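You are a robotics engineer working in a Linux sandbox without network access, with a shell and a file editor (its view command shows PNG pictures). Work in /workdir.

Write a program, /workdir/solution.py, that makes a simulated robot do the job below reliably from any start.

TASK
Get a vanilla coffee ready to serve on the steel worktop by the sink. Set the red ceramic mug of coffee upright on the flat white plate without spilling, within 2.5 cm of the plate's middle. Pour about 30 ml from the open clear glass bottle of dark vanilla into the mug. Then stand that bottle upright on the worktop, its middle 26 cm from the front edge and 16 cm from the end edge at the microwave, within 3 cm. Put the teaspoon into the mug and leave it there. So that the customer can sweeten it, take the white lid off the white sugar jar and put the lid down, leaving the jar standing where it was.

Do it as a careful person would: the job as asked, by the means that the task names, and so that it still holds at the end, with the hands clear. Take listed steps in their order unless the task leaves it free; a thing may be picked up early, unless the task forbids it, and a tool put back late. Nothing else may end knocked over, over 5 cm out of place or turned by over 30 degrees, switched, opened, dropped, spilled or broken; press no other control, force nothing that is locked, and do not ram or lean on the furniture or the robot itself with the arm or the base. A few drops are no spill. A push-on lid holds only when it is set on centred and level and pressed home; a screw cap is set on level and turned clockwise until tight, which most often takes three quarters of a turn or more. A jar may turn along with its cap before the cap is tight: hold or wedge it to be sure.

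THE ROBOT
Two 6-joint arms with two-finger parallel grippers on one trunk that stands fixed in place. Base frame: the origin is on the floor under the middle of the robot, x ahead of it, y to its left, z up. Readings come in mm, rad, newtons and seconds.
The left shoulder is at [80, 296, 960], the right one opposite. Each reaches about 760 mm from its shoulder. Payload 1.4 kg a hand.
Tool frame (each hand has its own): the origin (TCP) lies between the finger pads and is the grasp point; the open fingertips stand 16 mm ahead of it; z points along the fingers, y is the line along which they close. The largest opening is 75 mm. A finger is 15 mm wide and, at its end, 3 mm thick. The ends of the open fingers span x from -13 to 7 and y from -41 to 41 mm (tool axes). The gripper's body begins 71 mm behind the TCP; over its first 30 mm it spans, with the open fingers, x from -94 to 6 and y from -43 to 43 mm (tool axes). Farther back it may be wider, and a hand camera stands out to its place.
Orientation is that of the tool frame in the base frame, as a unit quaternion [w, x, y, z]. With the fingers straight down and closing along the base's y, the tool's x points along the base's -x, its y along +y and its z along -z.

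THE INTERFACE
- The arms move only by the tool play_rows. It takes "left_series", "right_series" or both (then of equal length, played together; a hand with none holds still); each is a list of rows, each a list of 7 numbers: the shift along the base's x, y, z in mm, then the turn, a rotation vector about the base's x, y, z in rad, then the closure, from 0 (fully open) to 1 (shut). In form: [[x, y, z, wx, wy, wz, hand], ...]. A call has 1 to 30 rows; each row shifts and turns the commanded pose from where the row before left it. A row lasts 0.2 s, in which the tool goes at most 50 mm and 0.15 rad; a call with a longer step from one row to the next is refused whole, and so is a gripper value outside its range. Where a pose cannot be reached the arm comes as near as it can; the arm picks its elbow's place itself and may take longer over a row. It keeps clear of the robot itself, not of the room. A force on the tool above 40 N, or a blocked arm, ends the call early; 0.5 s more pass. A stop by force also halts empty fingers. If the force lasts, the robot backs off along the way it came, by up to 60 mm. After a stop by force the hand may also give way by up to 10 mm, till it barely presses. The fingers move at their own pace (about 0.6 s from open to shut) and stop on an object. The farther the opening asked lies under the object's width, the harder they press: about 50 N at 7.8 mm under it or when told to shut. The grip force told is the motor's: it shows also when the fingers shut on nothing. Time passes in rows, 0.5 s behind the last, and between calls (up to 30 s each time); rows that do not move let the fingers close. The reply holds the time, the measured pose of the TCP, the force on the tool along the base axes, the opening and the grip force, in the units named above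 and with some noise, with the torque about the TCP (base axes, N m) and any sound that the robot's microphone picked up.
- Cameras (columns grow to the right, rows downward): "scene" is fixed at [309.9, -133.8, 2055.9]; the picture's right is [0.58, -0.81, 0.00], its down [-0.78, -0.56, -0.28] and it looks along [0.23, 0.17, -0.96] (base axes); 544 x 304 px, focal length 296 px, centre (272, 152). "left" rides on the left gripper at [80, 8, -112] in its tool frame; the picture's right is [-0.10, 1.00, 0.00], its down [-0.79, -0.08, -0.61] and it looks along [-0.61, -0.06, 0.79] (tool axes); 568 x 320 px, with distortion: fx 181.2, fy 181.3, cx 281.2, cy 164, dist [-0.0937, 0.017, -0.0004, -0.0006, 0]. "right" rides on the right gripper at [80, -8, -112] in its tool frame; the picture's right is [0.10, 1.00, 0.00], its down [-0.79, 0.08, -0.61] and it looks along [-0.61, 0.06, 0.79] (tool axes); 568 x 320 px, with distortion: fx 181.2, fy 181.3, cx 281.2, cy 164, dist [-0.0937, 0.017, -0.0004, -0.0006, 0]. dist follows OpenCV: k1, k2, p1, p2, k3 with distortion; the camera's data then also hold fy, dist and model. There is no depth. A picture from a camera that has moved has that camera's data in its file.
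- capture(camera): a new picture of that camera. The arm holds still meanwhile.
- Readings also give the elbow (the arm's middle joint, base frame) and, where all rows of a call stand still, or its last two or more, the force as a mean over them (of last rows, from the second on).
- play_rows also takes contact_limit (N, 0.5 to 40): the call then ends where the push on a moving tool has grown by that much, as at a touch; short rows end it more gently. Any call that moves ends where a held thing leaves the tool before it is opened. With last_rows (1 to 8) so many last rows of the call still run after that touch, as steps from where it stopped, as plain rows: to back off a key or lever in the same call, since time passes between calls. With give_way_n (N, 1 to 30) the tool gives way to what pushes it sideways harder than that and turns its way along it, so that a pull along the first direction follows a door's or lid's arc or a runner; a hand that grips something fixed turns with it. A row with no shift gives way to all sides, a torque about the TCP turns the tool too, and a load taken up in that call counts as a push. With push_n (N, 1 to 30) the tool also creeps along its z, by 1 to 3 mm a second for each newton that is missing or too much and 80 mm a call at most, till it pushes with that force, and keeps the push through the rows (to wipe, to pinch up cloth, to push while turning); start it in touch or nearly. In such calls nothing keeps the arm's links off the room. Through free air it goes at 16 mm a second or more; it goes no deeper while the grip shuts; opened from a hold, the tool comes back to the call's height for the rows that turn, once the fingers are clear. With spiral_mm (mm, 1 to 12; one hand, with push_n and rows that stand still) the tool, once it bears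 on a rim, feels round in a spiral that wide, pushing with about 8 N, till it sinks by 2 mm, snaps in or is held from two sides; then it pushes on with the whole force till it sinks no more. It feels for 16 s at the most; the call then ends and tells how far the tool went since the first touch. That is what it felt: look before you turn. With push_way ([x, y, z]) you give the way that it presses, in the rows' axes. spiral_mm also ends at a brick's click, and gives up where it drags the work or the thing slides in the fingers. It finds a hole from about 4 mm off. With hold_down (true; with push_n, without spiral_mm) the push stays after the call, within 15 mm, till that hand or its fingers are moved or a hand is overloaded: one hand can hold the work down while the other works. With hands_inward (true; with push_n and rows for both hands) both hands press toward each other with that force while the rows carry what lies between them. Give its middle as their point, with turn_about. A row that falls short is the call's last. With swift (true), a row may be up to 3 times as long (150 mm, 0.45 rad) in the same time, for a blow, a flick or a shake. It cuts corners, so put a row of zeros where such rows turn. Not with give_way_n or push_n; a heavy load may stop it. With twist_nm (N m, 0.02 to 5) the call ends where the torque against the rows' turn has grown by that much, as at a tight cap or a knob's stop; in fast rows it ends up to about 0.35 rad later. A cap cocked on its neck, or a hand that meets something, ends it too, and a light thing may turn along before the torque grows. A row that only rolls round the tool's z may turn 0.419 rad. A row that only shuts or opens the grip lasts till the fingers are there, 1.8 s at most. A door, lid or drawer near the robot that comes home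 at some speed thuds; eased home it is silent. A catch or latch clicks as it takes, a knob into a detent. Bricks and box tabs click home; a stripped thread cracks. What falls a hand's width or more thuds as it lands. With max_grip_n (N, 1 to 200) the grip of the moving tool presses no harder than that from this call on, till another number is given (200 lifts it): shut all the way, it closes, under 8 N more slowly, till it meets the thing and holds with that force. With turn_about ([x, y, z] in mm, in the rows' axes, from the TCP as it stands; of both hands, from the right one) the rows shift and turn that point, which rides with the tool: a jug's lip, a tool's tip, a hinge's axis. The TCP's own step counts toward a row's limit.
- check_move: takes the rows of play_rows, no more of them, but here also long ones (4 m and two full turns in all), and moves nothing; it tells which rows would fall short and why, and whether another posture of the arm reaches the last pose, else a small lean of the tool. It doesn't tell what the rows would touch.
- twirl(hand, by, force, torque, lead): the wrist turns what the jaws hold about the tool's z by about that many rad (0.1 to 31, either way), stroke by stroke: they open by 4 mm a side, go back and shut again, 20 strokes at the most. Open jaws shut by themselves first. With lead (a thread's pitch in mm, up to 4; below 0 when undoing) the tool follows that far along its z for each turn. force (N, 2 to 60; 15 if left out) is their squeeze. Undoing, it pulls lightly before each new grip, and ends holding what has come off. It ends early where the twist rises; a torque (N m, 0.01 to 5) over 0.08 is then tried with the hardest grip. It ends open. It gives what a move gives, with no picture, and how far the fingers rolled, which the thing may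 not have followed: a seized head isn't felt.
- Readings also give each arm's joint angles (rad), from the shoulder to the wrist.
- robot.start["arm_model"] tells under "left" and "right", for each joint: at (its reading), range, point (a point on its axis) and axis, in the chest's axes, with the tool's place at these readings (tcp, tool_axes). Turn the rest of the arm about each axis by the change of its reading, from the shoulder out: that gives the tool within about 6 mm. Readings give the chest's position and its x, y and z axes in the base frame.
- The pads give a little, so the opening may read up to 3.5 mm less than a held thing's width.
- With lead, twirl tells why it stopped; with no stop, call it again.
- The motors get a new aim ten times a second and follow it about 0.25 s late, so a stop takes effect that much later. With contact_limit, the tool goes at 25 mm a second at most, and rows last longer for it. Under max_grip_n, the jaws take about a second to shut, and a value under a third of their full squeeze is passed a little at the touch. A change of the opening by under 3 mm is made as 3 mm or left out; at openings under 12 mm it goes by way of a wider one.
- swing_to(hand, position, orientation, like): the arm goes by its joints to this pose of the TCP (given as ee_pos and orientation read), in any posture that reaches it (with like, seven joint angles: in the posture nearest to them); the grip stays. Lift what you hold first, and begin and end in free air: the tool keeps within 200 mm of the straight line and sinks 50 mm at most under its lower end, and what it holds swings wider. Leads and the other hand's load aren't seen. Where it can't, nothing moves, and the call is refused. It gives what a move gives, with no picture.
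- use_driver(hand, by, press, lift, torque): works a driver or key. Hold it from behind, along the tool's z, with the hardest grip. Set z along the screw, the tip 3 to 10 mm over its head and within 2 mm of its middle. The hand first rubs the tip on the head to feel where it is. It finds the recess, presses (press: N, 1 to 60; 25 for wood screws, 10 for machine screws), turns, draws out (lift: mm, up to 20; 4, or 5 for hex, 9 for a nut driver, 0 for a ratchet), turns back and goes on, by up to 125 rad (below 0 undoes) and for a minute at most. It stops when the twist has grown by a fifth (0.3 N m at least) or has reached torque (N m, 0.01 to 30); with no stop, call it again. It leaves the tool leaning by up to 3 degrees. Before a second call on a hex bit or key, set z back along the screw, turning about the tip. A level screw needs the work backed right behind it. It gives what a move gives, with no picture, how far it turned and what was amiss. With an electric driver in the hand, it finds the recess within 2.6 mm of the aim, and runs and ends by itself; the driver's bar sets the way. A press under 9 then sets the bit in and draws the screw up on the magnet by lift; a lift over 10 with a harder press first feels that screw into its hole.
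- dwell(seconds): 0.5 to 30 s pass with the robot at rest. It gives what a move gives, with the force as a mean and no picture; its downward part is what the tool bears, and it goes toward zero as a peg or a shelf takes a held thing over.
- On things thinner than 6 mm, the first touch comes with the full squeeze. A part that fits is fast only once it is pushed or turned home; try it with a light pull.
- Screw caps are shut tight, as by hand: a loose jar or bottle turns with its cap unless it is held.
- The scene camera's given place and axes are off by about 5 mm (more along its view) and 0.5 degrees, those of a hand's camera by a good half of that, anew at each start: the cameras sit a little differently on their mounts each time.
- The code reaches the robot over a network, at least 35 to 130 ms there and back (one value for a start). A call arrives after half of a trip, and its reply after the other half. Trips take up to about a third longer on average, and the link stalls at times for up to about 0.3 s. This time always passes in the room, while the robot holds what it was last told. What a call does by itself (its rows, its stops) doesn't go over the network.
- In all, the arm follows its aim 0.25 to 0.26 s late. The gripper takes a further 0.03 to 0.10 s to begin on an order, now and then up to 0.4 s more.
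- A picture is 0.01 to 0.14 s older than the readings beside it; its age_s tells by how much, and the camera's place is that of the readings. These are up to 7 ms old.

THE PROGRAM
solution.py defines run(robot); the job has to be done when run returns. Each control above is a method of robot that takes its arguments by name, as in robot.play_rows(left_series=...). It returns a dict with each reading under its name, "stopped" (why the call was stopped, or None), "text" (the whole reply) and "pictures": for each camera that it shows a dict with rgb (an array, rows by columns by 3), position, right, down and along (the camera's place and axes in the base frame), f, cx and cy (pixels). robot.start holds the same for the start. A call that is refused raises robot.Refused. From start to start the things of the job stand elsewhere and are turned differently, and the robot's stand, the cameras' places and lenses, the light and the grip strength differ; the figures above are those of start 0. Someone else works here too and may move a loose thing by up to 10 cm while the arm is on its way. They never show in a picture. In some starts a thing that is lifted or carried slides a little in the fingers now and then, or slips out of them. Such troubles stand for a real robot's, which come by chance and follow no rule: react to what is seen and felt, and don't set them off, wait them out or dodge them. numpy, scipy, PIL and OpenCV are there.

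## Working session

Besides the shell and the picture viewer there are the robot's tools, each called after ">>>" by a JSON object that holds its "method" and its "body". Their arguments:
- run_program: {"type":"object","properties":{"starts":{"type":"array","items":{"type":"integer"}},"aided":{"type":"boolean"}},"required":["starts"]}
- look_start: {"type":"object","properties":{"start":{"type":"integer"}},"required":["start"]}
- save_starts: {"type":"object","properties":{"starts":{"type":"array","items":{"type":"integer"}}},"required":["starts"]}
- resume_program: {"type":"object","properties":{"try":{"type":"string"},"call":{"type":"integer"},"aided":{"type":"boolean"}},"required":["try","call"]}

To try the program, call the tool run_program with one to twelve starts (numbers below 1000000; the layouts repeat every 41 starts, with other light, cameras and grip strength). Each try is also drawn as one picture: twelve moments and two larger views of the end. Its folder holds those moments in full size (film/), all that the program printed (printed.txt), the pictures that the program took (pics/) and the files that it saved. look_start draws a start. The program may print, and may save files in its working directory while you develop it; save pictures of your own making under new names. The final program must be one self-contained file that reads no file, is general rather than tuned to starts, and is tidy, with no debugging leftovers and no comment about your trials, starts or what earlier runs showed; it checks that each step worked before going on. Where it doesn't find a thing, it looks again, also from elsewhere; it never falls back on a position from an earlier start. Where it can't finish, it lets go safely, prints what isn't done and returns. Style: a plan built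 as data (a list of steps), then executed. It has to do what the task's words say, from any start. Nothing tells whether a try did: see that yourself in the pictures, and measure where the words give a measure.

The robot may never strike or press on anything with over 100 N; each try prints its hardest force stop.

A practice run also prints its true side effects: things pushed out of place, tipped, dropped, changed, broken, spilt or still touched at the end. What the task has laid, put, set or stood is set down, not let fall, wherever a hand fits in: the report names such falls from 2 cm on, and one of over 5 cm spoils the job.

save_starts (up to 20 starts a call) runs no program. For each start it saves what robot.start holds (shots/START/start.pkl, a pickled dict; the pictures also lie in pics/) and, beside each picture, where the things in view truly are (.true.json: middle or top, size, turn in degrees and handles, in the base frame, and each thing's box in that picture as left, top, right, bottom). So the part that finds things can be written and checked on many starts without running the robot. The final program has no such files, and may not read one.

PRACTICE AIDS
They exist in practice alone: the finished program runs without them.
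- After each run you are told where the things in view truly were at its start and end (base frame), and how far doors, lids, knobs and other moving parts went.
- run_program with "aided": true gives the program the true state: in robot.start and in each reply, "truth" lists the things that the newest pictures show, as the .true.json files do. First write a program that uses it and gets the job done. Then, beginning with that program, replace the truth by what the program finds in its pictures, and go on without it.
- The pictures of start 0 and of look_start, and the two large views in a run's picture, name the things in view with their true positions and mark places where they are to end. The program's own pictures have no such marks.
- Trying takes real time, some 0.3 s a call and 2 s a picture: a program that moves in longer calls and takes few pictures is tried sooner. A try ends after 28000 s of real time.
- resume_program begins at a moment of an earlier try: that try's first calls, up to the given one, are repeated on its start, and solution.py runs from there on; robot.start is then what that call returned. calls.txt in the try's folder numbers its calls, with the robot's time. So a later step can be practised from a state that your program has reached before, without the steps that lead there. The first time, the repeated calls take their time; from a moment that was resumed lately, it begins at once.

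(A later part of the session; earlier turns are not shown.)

```bash
cd /workdir && cat src/d_world.py
```

```text
# ---------------------------------------------------------------- what stands where

# The things in the order in which they are sought, with the least score that counts as seen.
LEAST = {"plate": 0.4, "mug": 0.35, "soap": 0.22, "jar": 0.22, "open jar": 0.2, "bowl": 0.22,
         "bottle": 0.17, "lid": 0.25, "spoon": 0.45, "cap": 0.25}
LANDMARKS = ("plate", "mug", "soap", "jar", "bottle")


@dataclass(eq=False)
class Thing:
    """A thing for as long as it stays in one place."""
    name: str
    pose: np.ndarray
    seen: bool = False      # whether pictures bear this place out

    @property
    def shape(self):
        return SHAPES[self.name]

    @property
    def middle(self):
        return origin(self.pose @ shift(z=self.shape.height / 2))

    @property
    def upright(self):
        return self.pose[2, 2] > 0.9

    def balls(self):
        return placed(self.pose, self.shape.balls())


class World:
    """Keeps the cameras' errors and the things' places in agreement with the pictures."""

    def __init__(self, robot, arms):
        self.robot, self.arms = robot, arms
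        self.cameras = {name: Camera(name, arms.get(name)) for name in ("scene", *arms)}
        self.views = []         # the latest pictures
        self.things = {}        # by name; what a hand holds is not among them
        self.corner = None      # where the worktop's front edge meets its end edge
        self.kept_free = NO_BALLS       # room in which nothing is to be put aside

    def take(self, camera):
        picture = self.robot.capture(camera=camera)["pictures"][camera]
        return View(self.cameras[camera], picture, np.vstack([arm.balls() for arm in self.arms.values()]))

    def put(self, name, pose, seen=False):
        self.things[name] = Thing(name, pose, seen)

    def other(self, arm):
        return next(other for other in self.arms.values() if other is not arm)

    def on_worktop(self, x, y, margin):
        """Whether places lie this far inside the flat part between the microwave and the sink."""
        depth, length = x - self.corner[0], self.corner[1] - y
        return ((depth > margin) & (depth < 570 - margin) & (length > margin) &
                ((length < 760 - margin) | (depth < 80 - margin)))

    def find_corner(self):
        front = worktop_edge(self.views, 0, np.arange(200, 700, 2.0), (-400, 200))
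        end = worktop_edge(self.views, 1, np.arange(820, 0, -2.0), (front + 10, front + 400))
        self.corner = np.array([front, end])

    def find_all(self, names):
        """Seeks the things all over the worktop, and corrects the cameras by what they show."""
        if "spoon" in self.things:
            self.recheck(self.things["spoon"])
        before, sightings, names = self.things, [], names - ({"spoon"} if self.spoon_is_in() else set())
        self.things = {name: thing for name, thing in before.items() if name not in names}
        self.adjust([], (4, 3, 2, 1.5, 1, 0.7, 0.5, 0.4))
        self.find_corner()
        for name in (name for name in LEAST if name in names):
            pose, score = self.search(name, self.corner + (0, -850), self.corner + (610, 0))
            if name in before and name != "spoon":
                pose[:3, :3] = before[name].pose[:3, :3]
            self.put(name, pose, score > LEAST[name])
            thing = self.things[name]
            if thing.seen and name in LANDMARKS:
                steps = [(view, self.sight(thing, view)) for view in self.views]
                sightings += [(thing, view, placed(inv(view.pose), thing.middle[None] + step)[0])
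                              for view, step in steps if step is not None]
                self.adjust(sightings, (0.5, 0.4, 0.4))
        self.find_corner()
        self.find_handle()

    def adjust(self, sightings, slacks):
        """Corrects the cameras and the things' places together, by robust least squares."""
        cameras = list(self.cameras.values())
        ends = np.cumsum([0] + [len(camera.errors) for camera in cameras])
        slots = {camera: slice(*ends[index:index + 2]) for index, camera in enumerate(cameras)}
        things = list(dict.fromkeys(thing for thing, _, _ in sightings))
        spread = np.concatenate([camera.spread for camera in cameras] + [np.full(2 * len(things), 15.0)])
        for slack in slacks:
            errors = np.concatenate([camera.errors for camera in cameras] + [np.zeros(2 * len(things))])
            terms = []
            for view in self.views:
                slope = np.zeros((3, len(spread)))
                slope[:, slots[view.camera]] = view.turns
                terms.append((slope, *view.squareness(slack)))
            for thing, view, sighting in sightings:
                ray = view.pose[:3, :3] @ sighting
                slope = np.zeros((3, len(spread)))
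                slope[:, slots[view.camera]] = view.shifts + np.radians(np.cross(view.turns.T, ray).T)
                slope[:2, ends[-1] + 2 * things.index(thing):][:, :2] = -np.eye(2)
                miss, firm = origin(view.pose) + ray - thing.middle, firmness(view, thing, ray)
                terms.append((slope, miss, firm / (1 + miss @ firm @ miss / 9)))
            change = -np.linalg.solve(
                np.diag(spread ** -2) + sum(slope.T @ firm @ slope for slope, _, firm in terms),
                errors / spread ** 2 + sum(slope.T @ firm @ miss for slope, miss, firm in terms))
            for camera in cameras:
                camera.correct(change[slots[camera]])
            for thing, step in zip(things, change[ends[-1]:].reshape(-1, 2)):
                thing.pose = shift(*step) @ thing.pose
            for view in self.views:
                view.locate()

    def ranges(self, view, name):
        """The view's range map of the arms and of all things but the named one."""
        others = [thing for thing in self.things.values() if thing.name != name]
        for thing in others:
            if thing not in view.shadows:
                view.shadows[thing] = view.range_map(thing.balls())
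        shadows = np.min([view.screened + 1e4] + [view.shadows[thing] for thing in others], axis=0)
        if SHAPES[name].radius < 20:        # a small thing is lost next to a large one's outline
            shadows = cv2.erode(shadows, np.ones((3, 3))) - 60
        return np.minimum(view.screened, shadows)

    def shown(self, thing, view):
        """The share of the thing that the view would show."""
        return edge_fit(view, thing.shape, thing.pose[None], self.ranges(view, thing.name))[1][0]

    def scorer(self, name, views, fine=1):
        """A function that tells how well the views bear out the thing at each of some poses."""
        shape, ranges = SHAPES[name], [self.ranges(view, name) for view in views]

        def score(poses):
            fit, shown = np.sum([edge_fit(view, shape, poses, screen, fine)
                                 for view, screen in zip(views, ranges)], axis=0)
            colour = sum(colour_fit(view, shape, poses, screen) for view, screen in zip(views, ranges))
            share = 0.67 if name == "spoon" else 0.33
            inside = self.on_worktop(poses[:, 0, 3], poses[:, 1, 3], -5) | (name != "spoon")
            return inside * 1.5 * ((1 - share) * fit + share * colour) / (0.7 * shown + 0.1 + 0.3 * len(views))
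        return score

    def search(self, name, low, high):
        """The best pose for a thing between two corners of the worktop, and its score."""
        shape, score = SHAPES[name], self.scorer(name, self.views)
        x, y = combos(*(np.arange(start, end, 6.0) for start, end in zip(low, high)))
        poses, free = shift(x, y, TOP), self.on_worktop(x, y, -5)
        for other in self.things.values():
            distance = apart(poses, other.pose)
            if (name, other.name) == ("mug", "plate"):
                poses[distance < 80, 2, 3] += PLATE_FLOOR
            elif other.name not in (name, "spoon") and other.pose[2, 3] < TOP + 2:
                free &= distance > 0.8 * (shape.radius + other.shape.radius)
        poses = poses[free]
        if shape.colour:
            probe = SPOON_BOWL if name == "spoon" else shape
            colour = sum(colour_fit(view, probe, poses, self.ranges(view, name)) for view in self.views)
            poses = poses[np.argsort(-colour)[:120 if name == "spoon" else 2000]]
        if name == "spoon":
            poses = (poses[:, None] @ turn(2, np.arange(0, 360, 6))).reshape(-1, 4, 4)
        scores = np.concatenate([score(part) for part in np.array_split(poses, len(poses) // 2000 + 1)])
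        found = []
        for _ in range(4):
            pose = poses[scores.argmax()]
            scores[apart(poses, pose) < 20] = -1
            found.append(self.polish(name, self.views, pose))
        return max(found, key=lambda pair: pair[1])

    def polish(self, name, views, pose):
        """The best pose close to the given one, and its score."""
        score = self.scorer(name, views, 2)

        def moved(trials):
            return shift(*trials.T[:2]) @ pose @ turn(2, trials.T[2] * (name == "spoon"))
        pose = moved(best_fit(lambda trials: score(moved(trials)), [4] * 3, 4, 64))
        return pose, score(pose[None])[0]

    def sight(self, thing, view):
        """The step from the thing's place to where this one view puts it; None if it does not show."""
        if self.shown(thing, view) < 0.55:
            return None
        return step_to_fit(view, thing.shape, thing.pose, self.ranges(view, thing.name), 0)

    def regauge(self, arm):
        """Corrects the arm's grasp by where its own camera shows the foot of the held thing."""
        view, pose = self.take(arm.side), arm.held_pose
        ranges = view.range_map(arm_balls(arm.side, arm.joints, arm.opening))
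        step = step_to_fit(view, SHAPES[arm.held], pose, ranges, 0.7)
        if step is not None:
            arm.grasp = arm.grasp.moved(shift(*-step @ pose[:3, :3]))

    def close_up(self, thing, view):
        """The thing's pose as the hand with this camera will meet it."""
        step = self.sight(thing, view)
        if step is None:
            if not thing.seen:
                raise Trouble(f"the {thing.name} does not show from close by")
            return thing.pose
        firm = firmness(view, thing, thing.middle - origin(view.pose))
        return shift(*np.linalg.solve(firm + np.eye(3) / 9, firm @ step)) @ thing.pose

    def beside_mug(self, view):
        """The view's range map with the mug's body blotted out."""
        return np.where(view.range_map(self.things["mug"].balls()) < 1e4, 0, view.screened)

    def find_handle(self):
        """Turns the mug to where red stands out from its body."""
        mug, angles = self.things["mug"], np.arange(0, 360, 5)
        votes = 0.15 * cos(angles)
        for view in self.views:
            points = placed(inv(view.pose) @ mug.pose @ turn(2, angles), HANDLE_BALLS[:, :3])
            pixels = view.project(points)
            votes += (sampled(view.colours["red"], *pixels) * view.shows(points, *pixels, self.beside_mug(view))).mean(1)
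        votes = ndimage.gaussian_filter1d(votes, 1, mode="wrap")
        mug.pose = mug.pose @ turn(2, angles[votes.argmax()])

    def spoon_is_in(self):
        return "spoon" in self.things and self.things["spoon"].seen and not self.things["spoon"].upright

    def rods(self):
        """How well (0 to 1) the latest pictures show thin rods that lean out over the mug's rim."""
        way, out, lean = combos(np.arange(0, 360, 3), (28, 32, 36, 40), (18, 25, 32))
        mug = shift(*origin(self.things["mug"].pose))
        rods, votes = mug @ turn(2, way) @ shift(out, 0, MUG_RIM) @ turn(1, lean), 0
        for view in self.views:
            points = placed(inv(view.pose) @ rods, columns(0, 0, np.arange(12, 37, 4)))
            aside = np.cross(points, points[:, -1:] - points[:, :1])
            aside *= 10 / norm(aside, axis=-1, keepdims=True)
            one, on, other = (np.log(sampled(view.rgb, *view.project(points + sign * aside)).mean(2) + 20)
                              for sign in (-1, 0, 1))
            ridge = np.maximum(np.minimum(one, other) - on, 0.5 * (on - np.maximum(one, other)))
            red = sampled(view.colours["red"], *view.project(points))
            shown = view.shows(points, *view.project(points), self.beside_mug(view))
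            votes += (np.clip(ridge / 0.3, 0, 1) * shown * (1 - red)).mean(1) / len(self.views)
        return votes

    def recheck(self, thing):
        """Follows a thing by the latest pictures; tells whether it is no longer where it was."""
        if not thing.upright:
            thing.seen = thing.seen or self.spoon_stands_out() > 0.5
            return False
        name, place = thing.name, origin(thing.pose)[:2]
        views = [view for view in self.views if self.shown(thing, view) > 0.5]
        if not views:
            return False
        pose, score = self.polish(name, views, thing.pose)
        if score < 1.5 * LEAST[name]:
            elsewhere, better = self.search(name, place - 125, place + 125)
            if better > max(1.3 * score, LEAST[name]):
                pose, score = elsewhere, better
                if name != "spoon":
                    pose[:3, :3] = thing.pose[:3, :3]
        was_seen, thing.seen = thing.seen, score > LEAST[name]
        if thing.seen and apart(pose, thing.pose) > (8 if was_seen else 0):
            self.put(name, pose, True)
        from_above = any(view.camera.name == "scene" for view in views)
        return thing.seen and apart(pose, thing.pose) > (8 if from_above else 20)

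    def look(self, first="scene", enough=None):
        """Tells whether anything was moved; it stops at a picture that plainly shows the thing named."""
        self.views = []
        for camera in sorted(self.cameras, key=lambda camera: camera != first):
            self.views.append(self.take(camera))
            if enough and self.plainly_there(self.things[enough], self.views[-1]):
                return False
        moved = [self.recheck(thing) for thing in list(self.things.values())]
        if "mug" in self.things:
            self.find_handle()
        return any(moved)

    def plainly_there(self, thing, view):
        if self.shown(thing, view) < 0.5:
            return False
        pose, score = self.polish(thing.name, [view], thing.pose)
        return score > 1.5 * LEAST[thing.name] and apart(pose, thing.pose) < 8

    def latest(self, camera):
        return next(view for view in self.views if view.camera.name == camera)


def step_to_fit(view, shape, pose, ranges, lean):
    """The step of a shape's foot that fits it to the view, if any does; it may also lean a little."""
    def score(trials):
        x, y, z, forward, sideways = trials.T
        poses = shift(x, y, z) @ pose @ turn(0, lean * forward) @ turn(1, lean * sideways)
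        fit, shown = edge_fit(view, shape, poses, ranges, 2)
        return (fit / np.maximum(shown, 0.6) + 0.3 * colour_fit(view, shape, poses, ranges)
                - 0.004 * ((trials / 5) ** 2).sum(1))
    best = best_fit(score, [5] * 5, *((8, 200) if lean else (6, 120)))
    return best[:3] if score(best[None])[0] > 0.3 else None


def firmness(view, thing, ray):
    """How firmly a sighting along this ray fixes a thing: well across the ray, less along it."""
    distance = norm(ray)
    pixel = distance / view.focal[0]
    across = np.hypot(0.5 * pixel, 0.7)
    along = np.hypot(0.5 * pixel / thing.shape.radius, 0.015) * distance
    lengthwise = np.outer(ray, ray) / distance ** 2
    return (np.eye(3) - lengthwise) / across ** 2 + lengthwise / along ** 2
```

```bash
cd /workdir && cat src/e_plan.py
```

```text
# ---------------------------------------------------------------- keeping clear

COMFORT, TIGHT = 25.0, 6.0      # clearance that is ample, and the least that is accepted
NO_WAY = -1000.0                # the merit of what cannot be done
HOME = (25, -35, 90, 82, -20, 12)       # the left arm's joints when it is out of the way


def mirrored(side, joints):
    """The left arm's joints, for either arm."""
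    sign = SIDES[side]
    return np.array(joints, float) * (sign, 1, 1, 1, sign, sign)


def fittings(corner):
    """Boxes around the room's fittings as (low corner, high corner); the first is the worktop."""
    front, end = corner
    far = 3000
    return np.array([((front - 5, -far, 0), (far, far, TOP)),
                     ((front + 80, -far, 0), (far, end - 775, TOP + 6)),            # sink's rim
                     ((front + 300, end - 1120, 0), (far, end - 980, TOP + 380)),   # tap
                     ((front, -far, 0), (far, end - 1350, TOP + 300)),              # beyond the sink
                     ((front - 40, end + 15, 0), (far, far, TOP + 15)),             # trolley
                     ((front + 135, end + 90, 0), (far, far, TOP + 230)),           # microwave
                     ((front + 590, -far, 0), (far, far, far)),                     # wall
                     ((-far, -far, 0), (140, far, 905)),                            # robot's stand
                     ((-far, -40, 0), (0, 40, far))], np.float32)                   # its mast


def box_gap(points, box):
    outside = [np.maximum(low - values, values - high) for values, low, high in zip(points, *box)]
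    return np.sqrt(sum(np.maximum(gap, 0) ** 2 for gap in outside)) + np.minimum(np.max(outside, 0), 0)


def post_gap(points, post):
    x, y, top, radius = post
    beside, above = np.sqrt((points[0] - x) ** 2 + (points[1] - y) ** 2) - radius, points[2] - top
    return np.where((beside > 0) & (above > 0), np.sqrt(beside ** 2 + above ** 2), np.maximum(beside, above))


def ball_gaps(balls, others):
    """For each set of balls, its least distance from the other balls."""
    gaps = cdist(balls[..., :3].reshape(-1, 3), others[:, :3]) - others[:, 3]
    return (gaps.min(1).reshape(balls.shape[:-1]) - balls[..., 3]).min(-1)


def sight_gaps(eyes, targets, balls):
    """For each eye, by how much the balls miss its lines of sight to the targets."""
    lines = targets - eyes[:, None]
    lengths = norm(lines, axis=-1, keepdims=True)
    toward = balls[..., :3] - eyes[:, None]
    along = (lines / lengths) @ toward.swapaxes(-1, -2)
    nearest = np.clip(along, 0, lengths)
    squares = (toward ** 2).sum(-1)[:, None] - 2 * nearest * along + nearest ** 2
    return (np.sqrt(np.maximum(squares, 0)) - balls[..., None, :, 3]).min((1, 2), initial=1e3)


def posts_of(world, skip):
    """Upright cylinders around all things but the named one."""
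    posts = [placed(thing.pose, thing.shape.posts()) for thing in world.things.values() if thing.name != skip]
    if "mug" in world.things:
        posts.append(placed(world.things["mug"].pose, HANDLE_POSTS))
    return np.vstack(posts).astype(np.float32)


class Space:
    """The room that one arm has with this opening and load; the thing named by skip does not count."""

    def __init__(self, world, arm, opening, load=NO_BALLS, skip=None):
        self.arm, self.opening, self.load = arm, opening, load
        self.boxes, self.posts = fittings(world.corner), posts_of(world, skip)
        self.others = world.other(arm).balls()

    def gaps(self, joints, touching=True):
        """The clearance at each set of joints; fingers and load may be touching the worktop."""
        balls = arm_balls(self.arm.side, joints, self.opening, self.load)
        *points, radii = np.moveaxis(balls, -1, 0).astype(np.float32)
        over = 2 * (box_gap(points, self.boxes[0]) - radii)
        if touching:
            over = over[:, len(finger_balls(0)):balls.shape[1] - len(self.load)]
        gaps = np.full_like(radii, 1e3)
        for box in self.boxes[1:]:
            gaps = np.minimum(gaps, box_gap(points, box))
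        for post in self.posts:
            gaps = np.minimum(gaps, post_gap(points, post))
        return np.min([(gaps - radii).min(1), over.min(1), ball_gaps(balls, self.others)], axis=0)

    def comfort(self, poses):
        """For tool poses, the lesser of clearance and room in the joints."""
        joints, room = solve_joints(self.arm.side, poses, self.arm.offsets)
        comfort = np.where(room > 0.3, np.minimum(TIGHT + 2 * room, COMFORT), NO_WAY)
        within = np.flatnonzero(comfort > 0)
        for start in range(0, len(within), 400):
            part = within[start:start + 400]
            comfort[part] = np.minimum(comfort[part], self.gaps(joints[part]))
        return comfort

    def merit(self, ways):
        """How good each row of tool poses is: its least comfort, less a toll for a bent wrist."""
        joints, room = solve_joints(self.arm.side, ways, self.arm.offsets)
        comfort = np.where((room > 0.3).all(-1), COMFORT, NO_WAY)
        for index in range(ways.shape[-3]):
            alive = comfort >= TIGHT
            comfort[alive] = np.minimum(comfort[alive], self.comfort(ways[alive][:, index]))
        toll = np.abs(joints[..., 4:]).mean(-2) @ (0.04, 0.01)
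        return np.where(comfort >= TIGHT, comfort - toll, NO_WAY)


def route(start, goal, nodes, scale, clearance, wanted, dislike):
    """The best way from start to goal through some of the nodes, as closely spaced states."""
    least = np.clip(clearance(np.array([start, goal])).min(), -20, TIGHT) - 2

    def leg(first, second):
        return np.linspace(first, second, int(norm((second - first) * scale) / 12) + 3)[1:]

    def toll(gaps):
        return 1 + 8 * np.maximum(1 - gaps / wanted, 0) ** 2

    def cheapest(nodes, neighbours):
        """The nodes of the cheapest way from the first to the last; legs are tested as they come up."""
        lengths = cdist(nodes * scale, nodes * scale)
        near = lengths <= np.sort(lengths, axis=0)[min(neighbours, len(nodes) - 1)]
        plain = (near | near.T) * (lengths * (1 + np.add.outer(dislike(nodes), dislike(nodes)) / 2) + 20)
        tolls, tested = toll(np.maximum(clearance(nodes), 0)) / 2, set()
        costs = plain * np.add.outer(tolls, tolls)
        for _ in range(400):
            before, way = dijkstra(csr_array(costs), indices=0, return_predecessors=True)[1], [len(nodes) - 1]
            while way[0] > 0:
                way.insert(0, before[way[0]])
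            if way[0] < 0:
                break
            untested = set(zip(way, way[1:])) - tested
            if not untested:
                return nodes[way]
            tested |= untested
            for pair in untested:
                gaps = clearance(leg(*nodes[list(pair)])[:-1])
                costs[pair] = plain[pair] * toll(gaps).mean() * (gaps.min() > least)
        raise Trouble("no free way was found")

    if clearance(leg(start, goal)).min() > wanted:
        return leg(start, goal)
    way = cheapest(np.vstack([start, nodes[clearance(nodes) > TIGHT + 4][:600], goal]), 20)
    way = cheapest(way, len(way))
    return np.vstack([leg(*pair) for pair in zip(way, way[1:])])


def scattered(start, goal, spread, count):
    """Random states around the way from start to goal."""
    random = np.random.default_rng(0)
    return (start + np.clip(random.uniform(-0.3, 1.3, (count, 1)), 0, 1) * (goal - start)
            + random.normal(size=(count, len(spread))) * spread * random.uniform(0.1, 1.3, (count, 1)))


def ways_out(tool):
    """Steps upward and backward from a tool's pose, which help a route out of a tight place."""
    back, up = combos((0, 30, 70, 120), (0, 25, 60, 110, 170))
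    radial = bearing(*origin(tool)[:2])
    return np.vstack([columns(-back * cos(angle), -back * sin(angle), up)[1:]
                      for angle in (bearing(*tool[:2, 2]), radial)])


def free_route(space, goal):
    """Joints along a way for an arm that is free to turn its hand."""
    arm = space.arm
    exits = [solve_joints(arm.side, shift(*ways_out(tool).T) @ tool)[0]
             for tool in (arm.pose, tool_pose(arm.side, goal))]
    nodes = np.clip(np.vstack(exits + [scattered(arm.joints, goal, (15, 22, 22, 25, 20, 20), 900)]),
                    LOWEST + arm.offsets + (2, 2, 20, 2, 2, 2), HIGHEST + arm.offsets - (2, 2, 15, 2, 2, 2))
    return route(arm.joints, goal, nodes, np.array([8, 7, 7, 4, 3, 2]),
                 partial(space.gaps, touching=False), 50, lambda joints: np.zeros(len(joints)))


def level_route(space, goal):
    """Tool poses along a low way on which the held thing stays upright, to a pose of the tool."""
    arm = space.arm
    grasp = turn(2, -heading(arm.grasp.tool)) @ arm.grasp.tool
    ends = (arm.wanted, goal)
    first, last = (np.append(origin(tool @ inv(grasp)), heading(tool)) for tool in ends)

    def tools(states):
        return shift(*states.T[:3]) @ turn(2, states.T[3]) @ grasp
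    floor = min(first[2], last[2])
    nodes = np.vstack([state + columns(*ways_out(tool).T, 0) for state, tool in zip((first, last), ends)]
                      + [scattered(first, last, (110, 110, 130, 25), 2000)])
    nodes[:, 2] = np.maximum(nodes[:, 2], floor)
    return tools(route(first, last, nodes, np.array([1, 1, 1, 2]),
                       lambda states: space.comfort(tools(states)), 22,
                       lambda states: (states[:, 2] - floor) / 50))


# ---------------------------------------------------------------- ways to hold the things

@dataclass(frozen=True, eq=False)
class Grasp:
    """How a hand takes a thing; the poses are the tool's, in the thing's frame."""
    tool: np.ndarray
    standoff: np.ndarray    # where the last look is taken and the straight approach begins
    lifted: np.ndarray      # where the thing is lifted to, and lowered from
    opening: float
    width: tuple            # the least and the most that the shut fingers may read
    cost: float
    all_round: bool = True  # whether it fits from any side

    def moved(self, pose):
        return replace(self, tool=pose @ self.tool, standoff=pose @ self.standoff, lifted=pose @ self.lifted)

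    def way(self):
        return np.concatenate([straight(self.tool, self.standoff, 4), [self.lifted]])


def side_grasp(pitch, height, ahead, back, up, width, cost, opening=WIDEST, lift=22):
    """Takes a round thing from its side, with its axis so far ahead of the TCP."""
    tool = shift(-ahead, 0, height) @ aimed(0, pitch)
    nod = max(0.55 * (height - 90) - pitch, 0)      # lets the camera see the thing down to its foot
    standoff = shift(-ahead - back - 1.3 * nod, 0, height + up) @ aimed(0, pitch + nod)
    return Grasp(tool, standoff, shift(-15 * (pitch < 15), 0, lift) @ tool, opening, width, cost)


def rim_grasp(pitch, depth, side, cost):
    """Pinches the mug's wall, one finger inside but well above the coffee."""
    chord = depth / np.tan(np.radians(pitch)) + 13 * sin(pitch)
    width = 39 - np.sqrt(35.5 ** 2 - chord ** 2 / 4)
    corner = shift(chord / 2 - 13 * sin(pitch), side * (39 - width / 2), MUG_RIM - depth)
    tool = corner @ aimed(0, pitch) @ shift(-7, 0, -16)
    return Grasp(tool, shift(-45, 0, 55) @ tool, shift(z=28) @ tool, width + 22, (1.5, width + 8), cost)


def handle_grasp(pitch, cost):
    """Pinches the upper bow of the mug's handle."""
    tool = shift(63, 0, 63) @ aimed(180, pitch)
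    return Grasp(tool, shift(50, 0, 25) @ tool, shift(z=28) @ tool, 50, (4, 22), cost, False)


def spoon_grasp(pitch, yaw, along, cost):
    """Takes the spoon's handle with the fingertips on the worktop; at yaw 180 the bowl is behind."""
    tool = shift(-along) @ turn(2, yaw) @ shift(3 - 9 * (pitch > 75)) @ aimed(0, pitch) @ shift(-7, 0, -16)
    return Grasp(tool, shift(z=45) @ tool @ shift(z=-15), shift(z=28) @ tool, 30, (1.5, 15), cost, False)


HOLDING = side_grasp(18, 68, 3, 62, 8, (39, 57), 0)      # by the jar's waist
POURING = [side_grasp(pitch, height, 0, back, up, (42, 54), cost + (up > 50))
           for pitch, height, cost in ((22, 65, 0), (28, 58, 1), (17, 75, 2), (13, 83, 4))
           for back, up in ((65, 12), (35, 105))]
AT_FULL_STRETCH = [side_grasp(pitch, height, ahead, 55, 5, (34, 54), 5 + ahead / 3)
                   for pitch, height in ((10, 89), (3, 105)) for ahead in (0, 10, 18)]
BY_THE_NECK = [side_grasp(pitch, height, ahead, 50 * cos(pitch), 50 * sin(abs(pitch)), (18, 32), cost, 55)
               for pitch, height, ahead, cost in ((60, 153, 8, 3), (45, 152, 7, 3), (30, 150, 6, 4),
                                                  (10, 146, 6, 6), (-6, 143, 12, 9))]
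GRASPS = {
    "mug": [rim_grasp(pitch, depth, side, cost) for side in (-1, 1)
            for pitch, depth, cost in ((50, 24, 0), (65, 24, 1), (35, 22, 2), (25, 19, 7))] +
           [handle_grasp(35, 3), handle_grasp(24, 4)],
    "bottle": POURING + AT_FULL_STRETCH + BY_THE_NECK,
    "spoon": [spoon_grasp(pitch, yaw, 85, cost) for yaw in (180, 0)
              for pitch, cost in ((90, 0), (80, 0), (70, 1), (55, 2), (42, 4))] +
             [spoon_grasp(70, 180, 100, 5), spoon_grasp(64, 180, 101, 6)],
    "jar": [HOLDING],
    "open jar": [HOLDING],
    "lid": [side_grasp(pitch, 19, 0, 66, 25, (58, 70), cost, lift=42) for pitch, cost in ((50, 0), (42, 1), (60, 1))],
}
SPINS = turn(2, np.arange(0, 360, 7.5))
UNSPUN = np.where(np.arange(len(SPINS)), NO_WAY, COMFORT)       # merits that allow no spin


def load_balls(name, tool):
    """The balls of a held thing in the tool frame, given the tool's pose in the thing's."""
    balls = SHAPES[name].balls()
    return placed(inv(tool), np.vstack([balls, HANDLE_BALLS]) if name == "mug" else balls)


# ---------------------------------------------------------------- choosing how to do it

Choice = namedtuple("Choice", "merit arm grasp")
Pouring = namedtuple("Pouring", "merit tools lookout")      # tools: the poses for given tilts
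TILTS = np.array([0, 30, 55, 75, 90, 108])      # of the bottle, from upright to emptied
RISES = (0, 60, 120)                            # how much higher it may have to begin tipping
RIM_CLEARANCE = 112                             # the spoon's rise from the mug's floor to over its rim


def blend(first, second):
    """The merit of doing two things: mostly that of the worse one."""
    return 0.85 * np.minimum(first, second) + 0.15 * np.maximum(first, second)


def possible(merit):
    return merit > NO_WAY / 10


def reach(world, name, poses, arm, grasp):
    """How well a hand can take or leave a thing, at each of its poses and with each spin."""
    ways = poses[..., None, None, :, :] @ SPINS[:, None] @ grasp.way()
    return Space(world, arm, grasp.opening, skip=name).merit(ways)


def takings(world, name):
    """The hands and grasps that can take a thing where it is, with their merits by spin."""
    for arm, grasp in product(world.arms.values(), GRASPS[name]):
        merits = reach(world, name, world.things[name].pose, arm, grasp)
        merits = merits if grasp.all_round else np.minimum(merits, UNSPUN)
        if possible(merits.max()):
            yield merits, arm, grasp


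def choose(world, name, use):
    """The best hand and grasp to take a thing; use tells their merit for what is to follow."""
    best = Choice(NO_WAY, None, None)
    for merits, arm, grasp in takings(world, name):
        merits = blend(merits, use(arm, grasp)) - grasp.cost
        if merits.max() > best.merit:
            best = Choice(merits.max(), arm, grasp.moved(SPINS[merits.argmax()]))
    return best


def free_spots(world, name, pose):
    """Poses on the worktop, the nearest first, and the spins with which a thing has room there."""
    posts, margin = SHAPES[name].posts(), 8 if name == "spoon" else 20
    x, y = combos(np.arange(world.corner[0] + SHAPES[name].radius + margin + 7, 800, 30),
                  world.corner[1] - np.arange(0, 800, 30))
    spots = shift(x, y, TOP) @ turn(2, bearing(*pose[:2, 0]))
    spots = spots[np.argsort(apart(spots, pose))]
    own = placed(spots[:, None] @ SPINS, np.vstack([posts, HANDLE_POSTS]) if name == "mug" else posts)
    busy = np.vstack([world.kept_free] + [arm.balls() for arm in world.arms.values() if arm.held not in (None, name)])
    taken = np.vstack([posts_of(world, name), busy[busy[:, 2] < TOP + 100]])
    gaps = ball_gaps(own * (1, 1, 0, 1), taken * (1, 1, 0, 1))
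    clear = (gaps > 25) & world.on_worktop(own[..., 0], own[..., 1], own[..., 3] + margin).all(-1)
    some = np.flatnonzero(clear.any(1))[:200 if name == "spoon" else 140]
    return spots[some], clear[some]


def relay(world, name, pose, firsts, use):
    """Where best to set a thing down, after one of the first takings, so as to take it anew for a use."""
    spots, clear = free_spots(world, name, pose)
    at_spots = cache(partial(reach, world, name, spots))

    def onward(use):
        best = np.full(clear.shape, NO_WAY)
        for arm, grasp in product(world.arms.values(), GRASPS[name]):
            if possible(worth := np.max(use(arm, grasp))):
                merits = at_spots(arm, grasp)
                merits = merits.max(1, keepdims=True) if grasp.all_round else merits
                best = np.maximum(best, blend(merits, worth) - grasp.cost)
        return np.where(clear, best, NO_WAY)

    there, direct = np.full(clear.shape, NO_WAY), onward(use)
    spun = np.add.outer(range(len(SPINS)), range(len(SPINS))) % len(SPINS)
    for merits, arm, grasp in firsts:
        there = np.maximum(there, blend(merits, at_spots(arm, grasp)[:, spun]).max(2) - grasp.cost)
    merits = blend(there, direct)
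    if merits.max() < 5:        # it may go better by way of two places
        merits = np.maximum(merits, blend(there, onward(lambda *how: blend(at_spots(*how), direct).max())) - 6)
    spot, spin = np.unravel_index(np.argmax(merits - apart(spots, pose)[:, None] / 100), merits.shape)
    return merits[spot, spin], spots[spot] @ SPINS[spin]


def pour_tools(mug, grasp, facing, side, rise, tilt):
    """Tool poses that tip the bottle over the mug toward a side of the hand, which keeps facing one way."""
    tipped = (turn(1, tilt) @ turn(2, side - heading(grasp.tool))
              @ shift(z=-SHAPES["bottle"].height) @ grasp.tool)
    back = np.interp(tilt, TILTS, (105, 58, 16, 13, 12, 10))
    up = np.interp(tilt, TILTS, (100, 105, 82, 66, 57, 52)) + rise * np.interp(tilt, (20, 55), (1, 0))
    way = facing - bearing(tipped[..., 0, 2], tipped[..., 1, 2])
    return shift(*origin(mug)) @ turn(2, way) @ shift(-back, 0, MUG_RIM + up) @ tipped


def lookouts(world, arm):
    """Postures in which the arm's camera looks into the mug: merits, joints, eyes and targets."""
    yaw, pitch, roll, across, down, distance = np.random.default_rng(0).uniform(
        (-110, -10, -118, -1.15, -0.55, 140), (110, 90, 118, 1.15, 0.55, 400), (120000, 6)).T
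    cameras = aimed(yaw, pitch, roll) @ arm.mount
    rays = np.einsum("nij,nj->ni", cameras[:, :3, :3], columns(across, down, 1))
    rays /= norm(rays, axis=1, keepdims=True)
    mug = origin(world.things["mug"].pose)
    cameras[:, :3, 3] = mug + (0, 0, MUG_RIM) - distance[:, None] * rays
    steep = np.degrees(np.arctan2(45 - distance * rays[:, 2], 34 + distance * norm(rays[:, :2], axis=1)))
    merits = COMFORT - (distance - 140) / 18 - ((steep - 51) / 4) ** 2
    joints, room = solve_joints(arm.side, cameras @ inv(arm.mount), arm.offsets)
    good = np.flatnonzero((steep > 41) & (steep < 60) & (room > 3))[:1500]
    good = good[Space(world, arm, WIDEST).gaps(joints[good], touching=False) > 20]
    far_wall = np.array([(34, 0, 50), (28, 20, 50), (28, -20, 50), (35, 0, 70.0)])
    targets = placed(shift(*mug) @ turn(2, bearing(*rays[good, :2].T)), far_wall)
    hands = arm_balls(arm.side, joints[good], WIDEST)[:, :len(finger_balls(0)) + 12]
    clear = sight_gaps(origin(cameras[good]), targets, hands) > 10
    return merits[good][clear], joints[good][clear], origin(cameras[good])[clear], targets[clear]


def plan_pour(world, watching, arm, grasp):
    """The best way to pour so that the stream misses the fingers and the other hand can watch."""
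    best, watcher, mug = Pouring(NO_WAY, None, None), world.other(arm), world.things["mug"].pose
    views, postures, eyes, targets = watching[watcher]
    if grasp.tool[2, 3] > 90 or norm(grasp.tool[:2, 3]) > 9 or not len(views):
        return best
    ways = np.array(combos(np.arange(-100, 101, 10), (-76, -68, -58, -45, 45, 58, 68, 76), RISES))
    tools = pour_tools(mug, grasp, *ways[..., None], TILTS)
    space = Space(world, arm, 50, load_balls("bottle", grasp.tool), "bottle")
    space.others = arm_balls(watcher.side, mirrored(watcher.side, HOME), WIDEST)
    merits = space.merit(tools) - ways[2] / 40 - np.maximum(np.abs(ways[1]) - 58, 0) / 3
    merits[merits < merits.reshape(-1, len(RISES)).max(1).repeat(len(RISES))] = NO_WAY
    for index in np.argsort(-merits):
        some = np.flatnonzero(blend(merits[index], views) > best.merit + 1)
        if not possible(merits[index]) or not len(some):
            break
        balls = arm_balls(arm.side, solve_joints(arm.side, tools[index])[0], 50, space.load)
        sight = sight_gaps(eyes[some], targets[some], balls[2:].reshape(-1, 4))
        scores = np.where(sight > 6, views[some] - np.maximum(16 - sight, 0), NO_WAY)
        first = np.argsort(-scores)[:40]
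        gaps = ball_gaps(arm_balls(watcher.side, postures[some[first]], WIDEST), balls.reshape(-1, 4))
        scores = blend(merits[index], np.where(gaps > 20, scores[first] - np.maximum(35 - gaps, 0) / 2, NO_WAY))
        if scores.max() > best.merit:
            best = Pouring(scores.max(), partial(pour_tools, mug, grasp, *ways[:, index]),
                           postures[some[first][scores.argmax()]])
    return best


def leaning(way, lean, spin):
    """The spoon's pose in the mug's frame, its tip on the floor and its handle leaning that way."""
    return (turn(2, way) @ shift(z=MUG_FLOOR + 44) @ turn(1, lean) @ turn(2, spin)
            @ shift(z=-44 / cos(lean)) @ turn(1, 90) @ shift(-22, 0, -10))


def dippings(world, arm, grasp):
    """The merits of putting the spoon into the mug in many poses, and those poses."""
    way, lean, spin = combos(np.arange(0, 360, 15), (8, 16, 24), np.arange(0, 360, 20))
    spoons = shift(*origin(world.things["mug"].pose)) @ leaning(way, lean, spin)
    tools = spoons @ grasp.tool
    ways = np.stack([tools, shift(z=RIM_CLEARANCE / 2) @ tools, shift(z=RIM_CLEARANCE) @ tools,
                     spoons @ grasp.standoff], 1)
    return Space(world, arm, grasp.opening, skip="spoon").merit(ways), spoons


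def plan_opening(world, jar):
    """Where one hand is to stand the jar and hold it, how it takes it, and how the other takes its lid."""
    places = np.concatenate([[jar], free_spots(world, "jar", jar)[0]])
    count = len(SPINS)
    best = (NO_WAY,)
    for holder, grasp in product(world.arms.values(), GRASPS["lid"]):
        puller, grasp = world.other(holder), grasp.moved(shift(z=LID_SEAT))
        holds = reach(world, "jar", places, holder, HOLDING)
        pulls = reach(world, "jar", places, puller, grasp)
        holds[1:] = blend(holds[1:], holds[0].max()) - apart(places[1:], jar)[:, None] / 50 - 10
        for across in count // 2 + np.arange(-2, 3):
            merits = blend(holds, np.roll(pulls, -across, 1)) - grasp.cost - (across - count // 2) ** 2
            place, spin = np.unravel_index(merits.argmax(), merits.shape)
            first = SPINS[holds[0].argmax() if place else spin]
            if merits.max() > best[0]:
                best = (merits.max(), places[place] @ SPINS[spin] @ inv(first),
                        Choice(merits.max(), holder, HOLDING.moved(first)),
                        Choice(merits.max(), puller, grasp.moved(first @ SPINS[across])))
    if not possible(best[0]):
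        raise Trouble("the two hands cannot meet at the jar")
    return best[1:]
```

```bash
cd /workdir && cat src/f_job.py; cat src/z_dev.py; cat ed.py build.sh
```

```text
# ---------------------------------------------------------------- handling things

VIEWPOINTS = ((10, 0, 62, 83, -35, 38), (-35, 8, 60, 83, 20, -25))
OTHER_VIEWPOINTS = ((-5, 22, 85, 80, -25, 25), (-25, 25, 88, 80, 10, -10))
BYSTANDERS = {"soap", "bowl", "cap"}


class Hands:
    """Finds, takes, carries and sets down things with either arm."""

    def __init__(self, robot):
        readings = dict(robot.start)
        self.arms = {side: Arm(robot, side, readings) for side in SIDES}
        self.world = World(robot, self.arms)
        self.sought = {"plate", "mug", "jar", "bottle", "spoon"} | BYSTANDERS
        self.first_places = {}      # where each thing stood when it was first touched

    def in_sight(self, name):
        return name in self.world.things and self.world.things[name].seen

    def place_of(self, name):
        if not self.in_sight(name):
            raise Trouble(f"the {name} is not in sight")
        return self.world.things[name].pose

    def missing(self):
        held = {arm.held for arm in self.arms.values()}
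        return sorted(name for name in self.sought - BYSTANDERS - held if not self.in_sight(name))

    def knows_places(self):
        return not self.missing()

    def survey(self):
        """Looks over the worktop from several viewpoints, and from more if something is missing."""
        world = self.world
        if world.things:
            self.clear_hands()
        else:
            for arm in self.arms.values():
                rise = straight(arm.pose, shift(z=1110 - arm.pose[2, 3]) @ arm.pose, 5)[1:]
                arm.follow(np.vstack([solve_joints(arm.side, rise)[0], mirrored(arm.side, HOME)]))
        world.views = [world.take(camera) for camera in world.cameras]
        for viewpoints in (VIEWPOINTS, OTHER_VIEWPOINTS):
            for arm in self.arms.values():
                for joints in viewpoints:
                    arm.follow(mirrored(arm.side, joints))
                    world.views.append(world.take(arm.side))
                arm.follow(mirrored(arm.side, HOME))
            world.find_all(self.sought - {arm.held for arm in self.arms.values()})
            if self.knows_places():
                return
        raise Trouble("not found: " + ", ".join(self.missing()))

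    def proceed(self, arm, way, pace, toward):
        """Follows joints; on the way toward a thing it stops to see that this is still in place."""
        places = origin(tool_pose(arm.side, way))
        stops = [np.argmax(norm(places - places[-1], axis=1) < left) for left in (170, 80) if toward]
        for part in filter(len, np.split(way, stops)):
            arm.follow(part, pace)
            self.feel(arm)
            arm.settle(5 if arm.grasp and (part[-1] == way[-1]).all() else 12)
            if toward and self.world.look("scene" if arm.held else arm.side, toward):
                raise Trouble("something has been moved")

    def travel(self, arm, joints, toward=None):
        way = free_route(Space(self.world, arm, max(arm.opening, arm.gap), arm.load), joints)
        self.proceed(arm, way, 0.5 if arm.held else 0.85, toward)

    def carry(self, arm, tool, toward=None):
        """Goes to a tool pose with the held thing low and upright."""
        if not arm.pull:
            self.lift(arm)
        tools = level_route(Space(self.world, arm, arm.opening, arm.load), tool)
        self.proceed(arm, solve_joints(arm.side, tools)[0], 0.35, toward)

    def feel(self, arm):
        if arm.held and not arm.feels_thing():
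            raise Trouble(f"the {arm.held} has left the fingers")

    def close_on(self, name, choice):
        """Brings the chosen hand to a thing and shuts it; tells the thing's pose as the hand saw it."""
        merit, arm, grasp = choice
        if not possible(merit):
            raise Trouble(f"no hand can take the {name}")
        arm.gap = grasp.opening
        self.travel(arm, solve_joints(arm.side, self.place_of(name) @ grasp.standoff)[0], name)
        pose = self.world.close_up(self.world.things[name], self.world.latest(arm.side))
        self.first_places.setdefault(name, self.place_of(name))
        arm.grasp = grasp
        _, halfway, there = pose @ straight(grasp.standoff, grasp.tool, 3)
        arm.shift_to(halfway, 0.3)
        arm.settle(3)
        if name == "spoon":
            arm.touch_down(there)
        else:
            arm.shift_to(there, 0.25)
            arm.settle(3)
        arm.grip(0)
        if not arm.feels_thing():
            raise Trouble(f"the fingers have missed the {name}")
        return pose

    def pick(self, name, choice):
        self.close_on(name, choice)
        choice.arm.held = self.world.things.pop(name).name
        self.lift(choice.arm)
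        return choice.arm

    def lift(self, arm):
        """Takes the weight of the held thing and raises it a little."""
        arm.pull = SHAPES[arm.held].weight
        arm.shift_to(arm.held_pose @ arm.grasp.lifted, 0.25)
        self.feel(arm)
        arm.settle(8)

    def holding(self, name, use):
        """Gets a thing into a hand so that it is fit for a use, if need be by way of a handier place."""
        world, use = self.world, cache(use)
        for arm in self.arms.values():
            if arm.held == name:
                if possible(np.ravel(use(arm, arm.grasp))[0]):
                    return arm
                self.put_aside(arm, use)
        self.clear_hands()
        for relays_left in (2, 1, 0):
            pose, choice = self.place_of(name), choose(world, name, use)
            if choice.merit >= 5 or "jar" in name or not relays_left:
                break
            merit, spot = relay(world, name, pose, takings(world, name), use)
            if not possible(merit) or merit < choice.merit + 5:
                break
            self.set_down(self.pick(name, choose(world, name, partial(reach, world, name, spot))), spot)
            self.review()
        return self.pick(name, choice)

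    def stand(self, name, goal, toward=None):
        """Stands a thing with its middle at a goal, turned as is handiest."""
        arm = self.holding(name, lambda arm, grasp: reach(self.world, name, goal, arm, grasp).max())
        spin = SPINS[reach(self.world, name, goal, arm, arm.grasp).argmax()]
        self.set_down(arm, goal @ spin @ inv(middle_of(name)), toward)

    def lower(self, arm, goal, toward=None):
        """Carries the held thing to a pose and lowers it until it stands."""
        self.carry(arm, goal @ arm.grasp.lifted, toward)
        if arm.held == "mug":
            self.world.regauge(arm)
        arm.touch_down(goal @ arm.grasp.tool)

    def set_down(self, arm, goal, toward=None):
        self.lower(arm, goal, toward)
        self.let_go(arm, goal)

    def place_aside(self, arm, use=lambda arm, grasp: COMFORT):
        """A place close by for the held thing, where it can be taken anew for a use; None if there is none."""
        merit, spot = relay(self.world, arm.held, arm.held_pose, [(UNSPUN, arm, arm.grasp)], use)
        return spot if possible(merit) else None

    def put_aside(self, arm, *use):
        spot = self.place_aside(arm, *use)
        if spot is None:
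            raise Trouble(f"there is no place for the {arm.held}")
        self.set_down(arm, spot)
        self.review()

    def let_go(self, arm, pose):
        """Opens the fingers and backs away; what was held is taken to be at the pose."""
        arm.relax()
        if arm.held:
            self.world.put(arm.held, pose)
        arm.held = None
        arm.grip(arm.grasp.opening)
        away, arm.grasp = arm.held_pose @ arm.grasp.standoff, None
        arm.shift_to(away, 0.3)

    def park(self):
        """Takes the empty hands off whatever they are at, and out of the way."""
        for arm in self.arms.values():
            if arm.grasp and not (arm.held and arm.feels_thing()):
                fallen = shift(*origin(arm.held_pose)[:2], TOP) @ turn(2, bearing(*arm.held_pose[:2, 0]))
                self.let_go(arm, fallen)
        for arm in self.arms.values():
            if not arm.held and np.abs(arm.joints - mirrored(arm.side, HOME)).max() > 12:
                arm.gap = WIDEST
                self.travel(arm, mirrored(arm.side, HOME))

    def review(self):
        self.park()
        self.world.look()

    def clear_hands(self):
        self.park()
        for arm in self.arms.values():
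            if arm.held:
                self.put_aside(arm)


def middle_of(name):
    """A thing's middle in its own frame; the mug's handle draws it a little off the axis."""
    return shift(8 * (name == "mug"))


# ---------------------------------------------------------------- the job

VANILLA = 30.0                  # ml
FLOW = 4.0                      # ml that leave the bottle for each further degree of tilt
BOTTLE_GOAL = (260, -160)       # from the worktop's corner


class Job(Hands):
    """The steps of the job, each with the test that tells whether it is done."""

    def __init__(self, robot):
        super().__init__(robot)
        self.poured = 0.0

    def stands_at(self, name, goal, within):
        return self.in_sight(name) and apart(self.place_of(name) @ middle_of(name), goal) < within

    def set_mug(self):
        self.stand("mug", shift(*origin(self.place_of("plate"))[:2], TOP + PLATE_FLOOR), "plate")

    def mug_is_set(self):
        return self.in_sight("plate") and self.stands_at("mug", self.place_of("plate"), 14)

    def pour(self):
        """Takes the bottle to the mug, and the other hand to where its camera sees the coffee."""
        world, mug = self.world, self.place_of("mug")

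        def planner():
            return cache(partial(plan_pour, world, {arm: lookouts(world, arm) for arm in self.arms.values()}))

        def use(arm, grasp):
            onward = reach(world, "bottle", self.bottle_goal(), arm, grasp).max()
            return plan(arm, grasp).merit - 4 * (not possible(onward))
        plan = planner()
        arm = self.holding("bottle", use)
        if self.place_of("mug") is not mug:
            plan = planner()
        watcher, (merit, tools, lookout) = world.other(arm), plan(arm, arm.grasp)
        if not possible(merit):
            raise Trouble("there is no way to pour while the other hand watches")
        self.carry(arm, tools(0), "mug")
        self.travel(watcher, lookout, "mug")
        watched = world.close_up(world.things["mug"], world.latest(watcher.side))
        self.dose(arm, tools, lambda: coffee_depths(world.take(watcher.side), watched))

    def dose(self, arm, tools, depths):
        """Tips the bottle ever farther, and back a little after each time to see what has come out."""
        before, earlier, tilt = depths(), self.poured, 60.0
        try:
            arm.slide(tools(np.linspace(0, tilt - 7, 12)), 0.6)
            while self.poured < VANILLA - 2.5 and tilt < TILTS[-1]:
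                arm.settle(8)
                tilt += 3 if self.poured < earlier + 3 else min(VANILLA - self.poured, 9) / FLOW
                arm.slide(tools(np.array([tilt])), 0.7)
                arm.slide(tools(np.array([tilt - 7])), 1.0)
                self.feel(arm)
                self.poured = earlier + coffee_gain(before, depths())
        finally:
            arm.slide(tools(np.linspace(tilt - 7, 0, 16)), 0.6)

    def is_poured(self):
        return self.poured > VANILLA - 7

    def bottle_goal(self):
        return shift(*(self.world.corner + BOTTLE_GOAL), TOP)

    def stand_bottle(self):
        self.stand("bottle", self.bottle_goal())

    def bottle_stands(self):
        return self.in_sight("bottle") and self.stands_at("bottle", self.bottle_goal(), 18)

    def dip_spoon(self):
        world = self.world
        self.place_of("mug")
        arm = self.holding("spoon", lambda arm, grasp: dippings(world, arm, grasp)[0].max())
        merits, spoons = dippings(world, arm, arm.grasp)
        spoon = spoons[merits.argmax()]
        self.travel(arm, solve_joints(arm.side, shift(z=RIM_CLEARANCE) @ spoon @ arm.grasp.tool)[0], "mug")
        arm.touch_down(spoon @ arm.grasp.tool)
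        self.feel(arm)
        if arm.held_pose[2, 3] > spoon[2, 3] + 35:
            raise Trouble("the spoon has not gone into the mug")
        self.let_go(arm, spoon)

    def spoon_is_in(self):
        return self.world.spoon_is_in()

    def open_jar(self):
        """One hand holds the jar down, where both can get at it, and the other takes the lid off."""
        world = self.world
        self.clear_hands()
        stood = self.place_of("jar")
        place, hold, pull = plan_opening(world, stood)
        holder, puller, carried = hold.arm, pull.arm, apart(place, stood) > 1
        self.close_on("jar", hold)
        if carried:
            holder.held = world.things.pop("jar").name
            world.kept_free = holder.balls()
            self.lower(holder, place)
            holder.relax()
            holder.held = None
            world.put("jar", place, True)
        self.pull_lid(holder, puller, self.close_on("jar", pull))
        self.sought = self.sought - {"jar"} | {"open jar", "lid"}
        puller.held, puller.grasp = "lid", puller.grasp.moved(shift(z=-LID_SEAT))
        del world.things["jar"]
        holder.held = "open jar"
        if carried:
            holder.relax()
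        else:
            self.let_go(holder, place)

    def pull_lid(self, holder, puller, jar):
        """Pulls at the lid, harder and harder, and lifts it clear of the jar."""
        def spread():
            return puller.pose[2, 3] - holder.pose[2, 3]
        shut = spread()
        for force, arm in product((6, 9, 12, 16, 20, 25, 30), (holder, puller)):
            arm.bear(force if arm is puller else -force)
            if "heard: pop" in arm.readings["text"] or spread() > shut + 12:
                break
        puller.pull = SHAPES["lid"].weight
        puller.slide(jar @ puller.grasp.lifted, 0.3)
        puller.settle(10)
        if spread() < shut + 25 or not puller.feels_thing():
            raise Trouble("the lid has not come off in the fingers")

    def jar_is_open(self):
        return "open jar" in self.sought

    def lay_lid(self):
        for arm in self.arms.values():
            if arm.held == "lid":
                if self.world.other(arm).held and self.place_aside(arm) is None:
                    self.return_jar()
                    self.review()
                self.put_aside(arm)

    def lid_lies(self):
        return self.in_sight("lid")

    def return_jar(self):
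        name, place = "open jar" if self.jar_is_open() else "jar", self.first_places["jar"]
        self.world.kept_free = NO_BALLS
        self.set_down(self.holding(name, partial(reach, self.world, name, place)), place)

    def jar_is_back(self):
        place = self.first_places.get("jar")
        return place is None or self.stands_at("jar", place, 20) or self.stands_at("open jar", place, 20)


Step = namedtuple("Step", "words do is_done")
PLAN = [
    Step("find the things", Job.survey, Job.knows_places),
    Step("set the mug on the plate", Job.set_mug, Job.mug_is_set),
    Step("pour 30 ml of vanilla into the mug", Job.pour, Job.is_poured),
    Step("stand the bottle in its place", Job.stand_bottle, Job.bottle_stands),
    Step("put the teaspoon into the mug", Job.dip_spoon, Job.spoon_is_in),
    Step("take the lid off the sugar jar", Job.open_jar, Job.jar_is_open),
    Step("put the lid down", Job.lay_lid, Job.lid_lies),
    Step("leave the jar where it was", Job.return_jar, Job.jar_is_back),
]
TRIES = 6


def attempt(robot, job, words, action):
    try:
        action(job)
    except (Trouble, robot.Refused) as trouble:
        print(f"Trouble ({words}): {trouble}")


def run(robot):
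    """Works on the first step that is not done, looks at the outcome, and so on to the end."""
    job, tries = Job(robot), Counter()
    while step := next((step for step in PLAN if tries[step] < TRIES and not step.is_done(job)), None):
        tries[step] += 1
        attempt(robot, job, step.words, step.do)
        if step is not PLAN[0]:
            attempt(robot, job, "look at the outcome", Job.review)
    attempt(robot, job, "let go", Job.clear_hands)
    undone = [step.words for step in PLAN[1:] if not step.is_done(job)]
    print("Not done: " + "; ".join(undone) if undone else "All is done.")


import pickle as _pickle, time as _time, traceback as _tb
class _Recorder:
    def __init__(self, robot):
        self.robot, self.Refused, self.start = robot, robot.Refused, robot.start
        self.log = [("start", {}, self._pack(robot.start), {})]
    def _pack(self, reply):
        out = dict(reply)
        out["pictures"] = {c: {**p, "rgb": cv2.imencode(".png", np.ascontiguousarray(p["rgb"]))[1].tobytes()} for c, p in (reply.get("pictures") or {}).items()}
        return out
    def __getattr__(self, name):
        def call(**kw):
            t = _time.time()
            reply = getattr(self.robot, name)(**kw)
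            self.log.append((name, kw, self._pack(reply), dict(_tag(), real=_time.time() - t)))
            return reply
        return call
def _tag():
    import sys
    f = sys._getframe(2); names = []; info = {}
    while f:
        names.append(f.f_code.co_name)
        if f.f_code.co_name == "play" and "self" in f.f_locals:
            a = f.f_locals["self"]
            info.update(side=a.side, aim=np.array(f.f_locals["commands"][-1]), before=np.array(a.command), lead=np.array(a.lead), offsets=a.offsets.copy(),
                        held=a.held, pull=a.pull, trim=a.trim.copy(), target=np.array(a.target), gap=a.gap,
                        grasp=a.grasp and a.grasp.tool)
        if f.f_code.co_name == "attempt":
            j = f.f_locals["job"]; w = j.world
            info.update(things={n: (t.pose.copy(), t.seen) for n, t in w.things.items()}, corner=w.corner,
                        errors={n: c.errors.copy() for n, c in w.cameras.items()}, poured=j.poured,
                        arms={s: dict(held=a.held, grasp=a.grasp and a.grasp.tool, joints=a.joints, opening=a.opening) for s, a in w.arms.items()})
        if f.f_code.co_name in ("pour", "dose"):
            info.update({k: f.f_locals[k] for k in ("tilt", "watched") if k in f.f_locals})
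        f = f.f_back
    info["stack"] = [n for n in names[::-1] if not n.startswith(("<", "_"))]
    return info
_run = run
def run(robot):
    rec = _Recorder(robot); t = _time.time(); c = _time.process_time()
    try:
        _run(rec)
    except Exception:
        print(_tb.format_exc()[-900:])
    finally:
        _pickle.dump(rec.log, open("log.pkl", "wb"))
        print("calls", len(rec.log), "real %.0f cpu %.0f" % (_time.time() - t, _time.process_time() - c))
def sub(path,*pairs):
    s=open('/workdir/'+path).read()
    for a,b in zip(pairs[::2],pairs[1::2]):
        assert s.count(a)==1,(path,a,s.count(a))
        s=s.replace(a,b)
    open('/workdir/'+path,'w').write(s)
def between(path,a,b,new):
    s=open('/workdir/'+path).read();assert s.count(a)==1,(a,s.count(a));i=s.index(a);j=s.index(b,i+1) if b else len(s)
    open('/workdir/'+path,'w').write(s[:i]+new+s[j:])
cd /workdir; cat src/[a-y]_*.py src/z_dev.py > solution.py; python -c "import solution"
```

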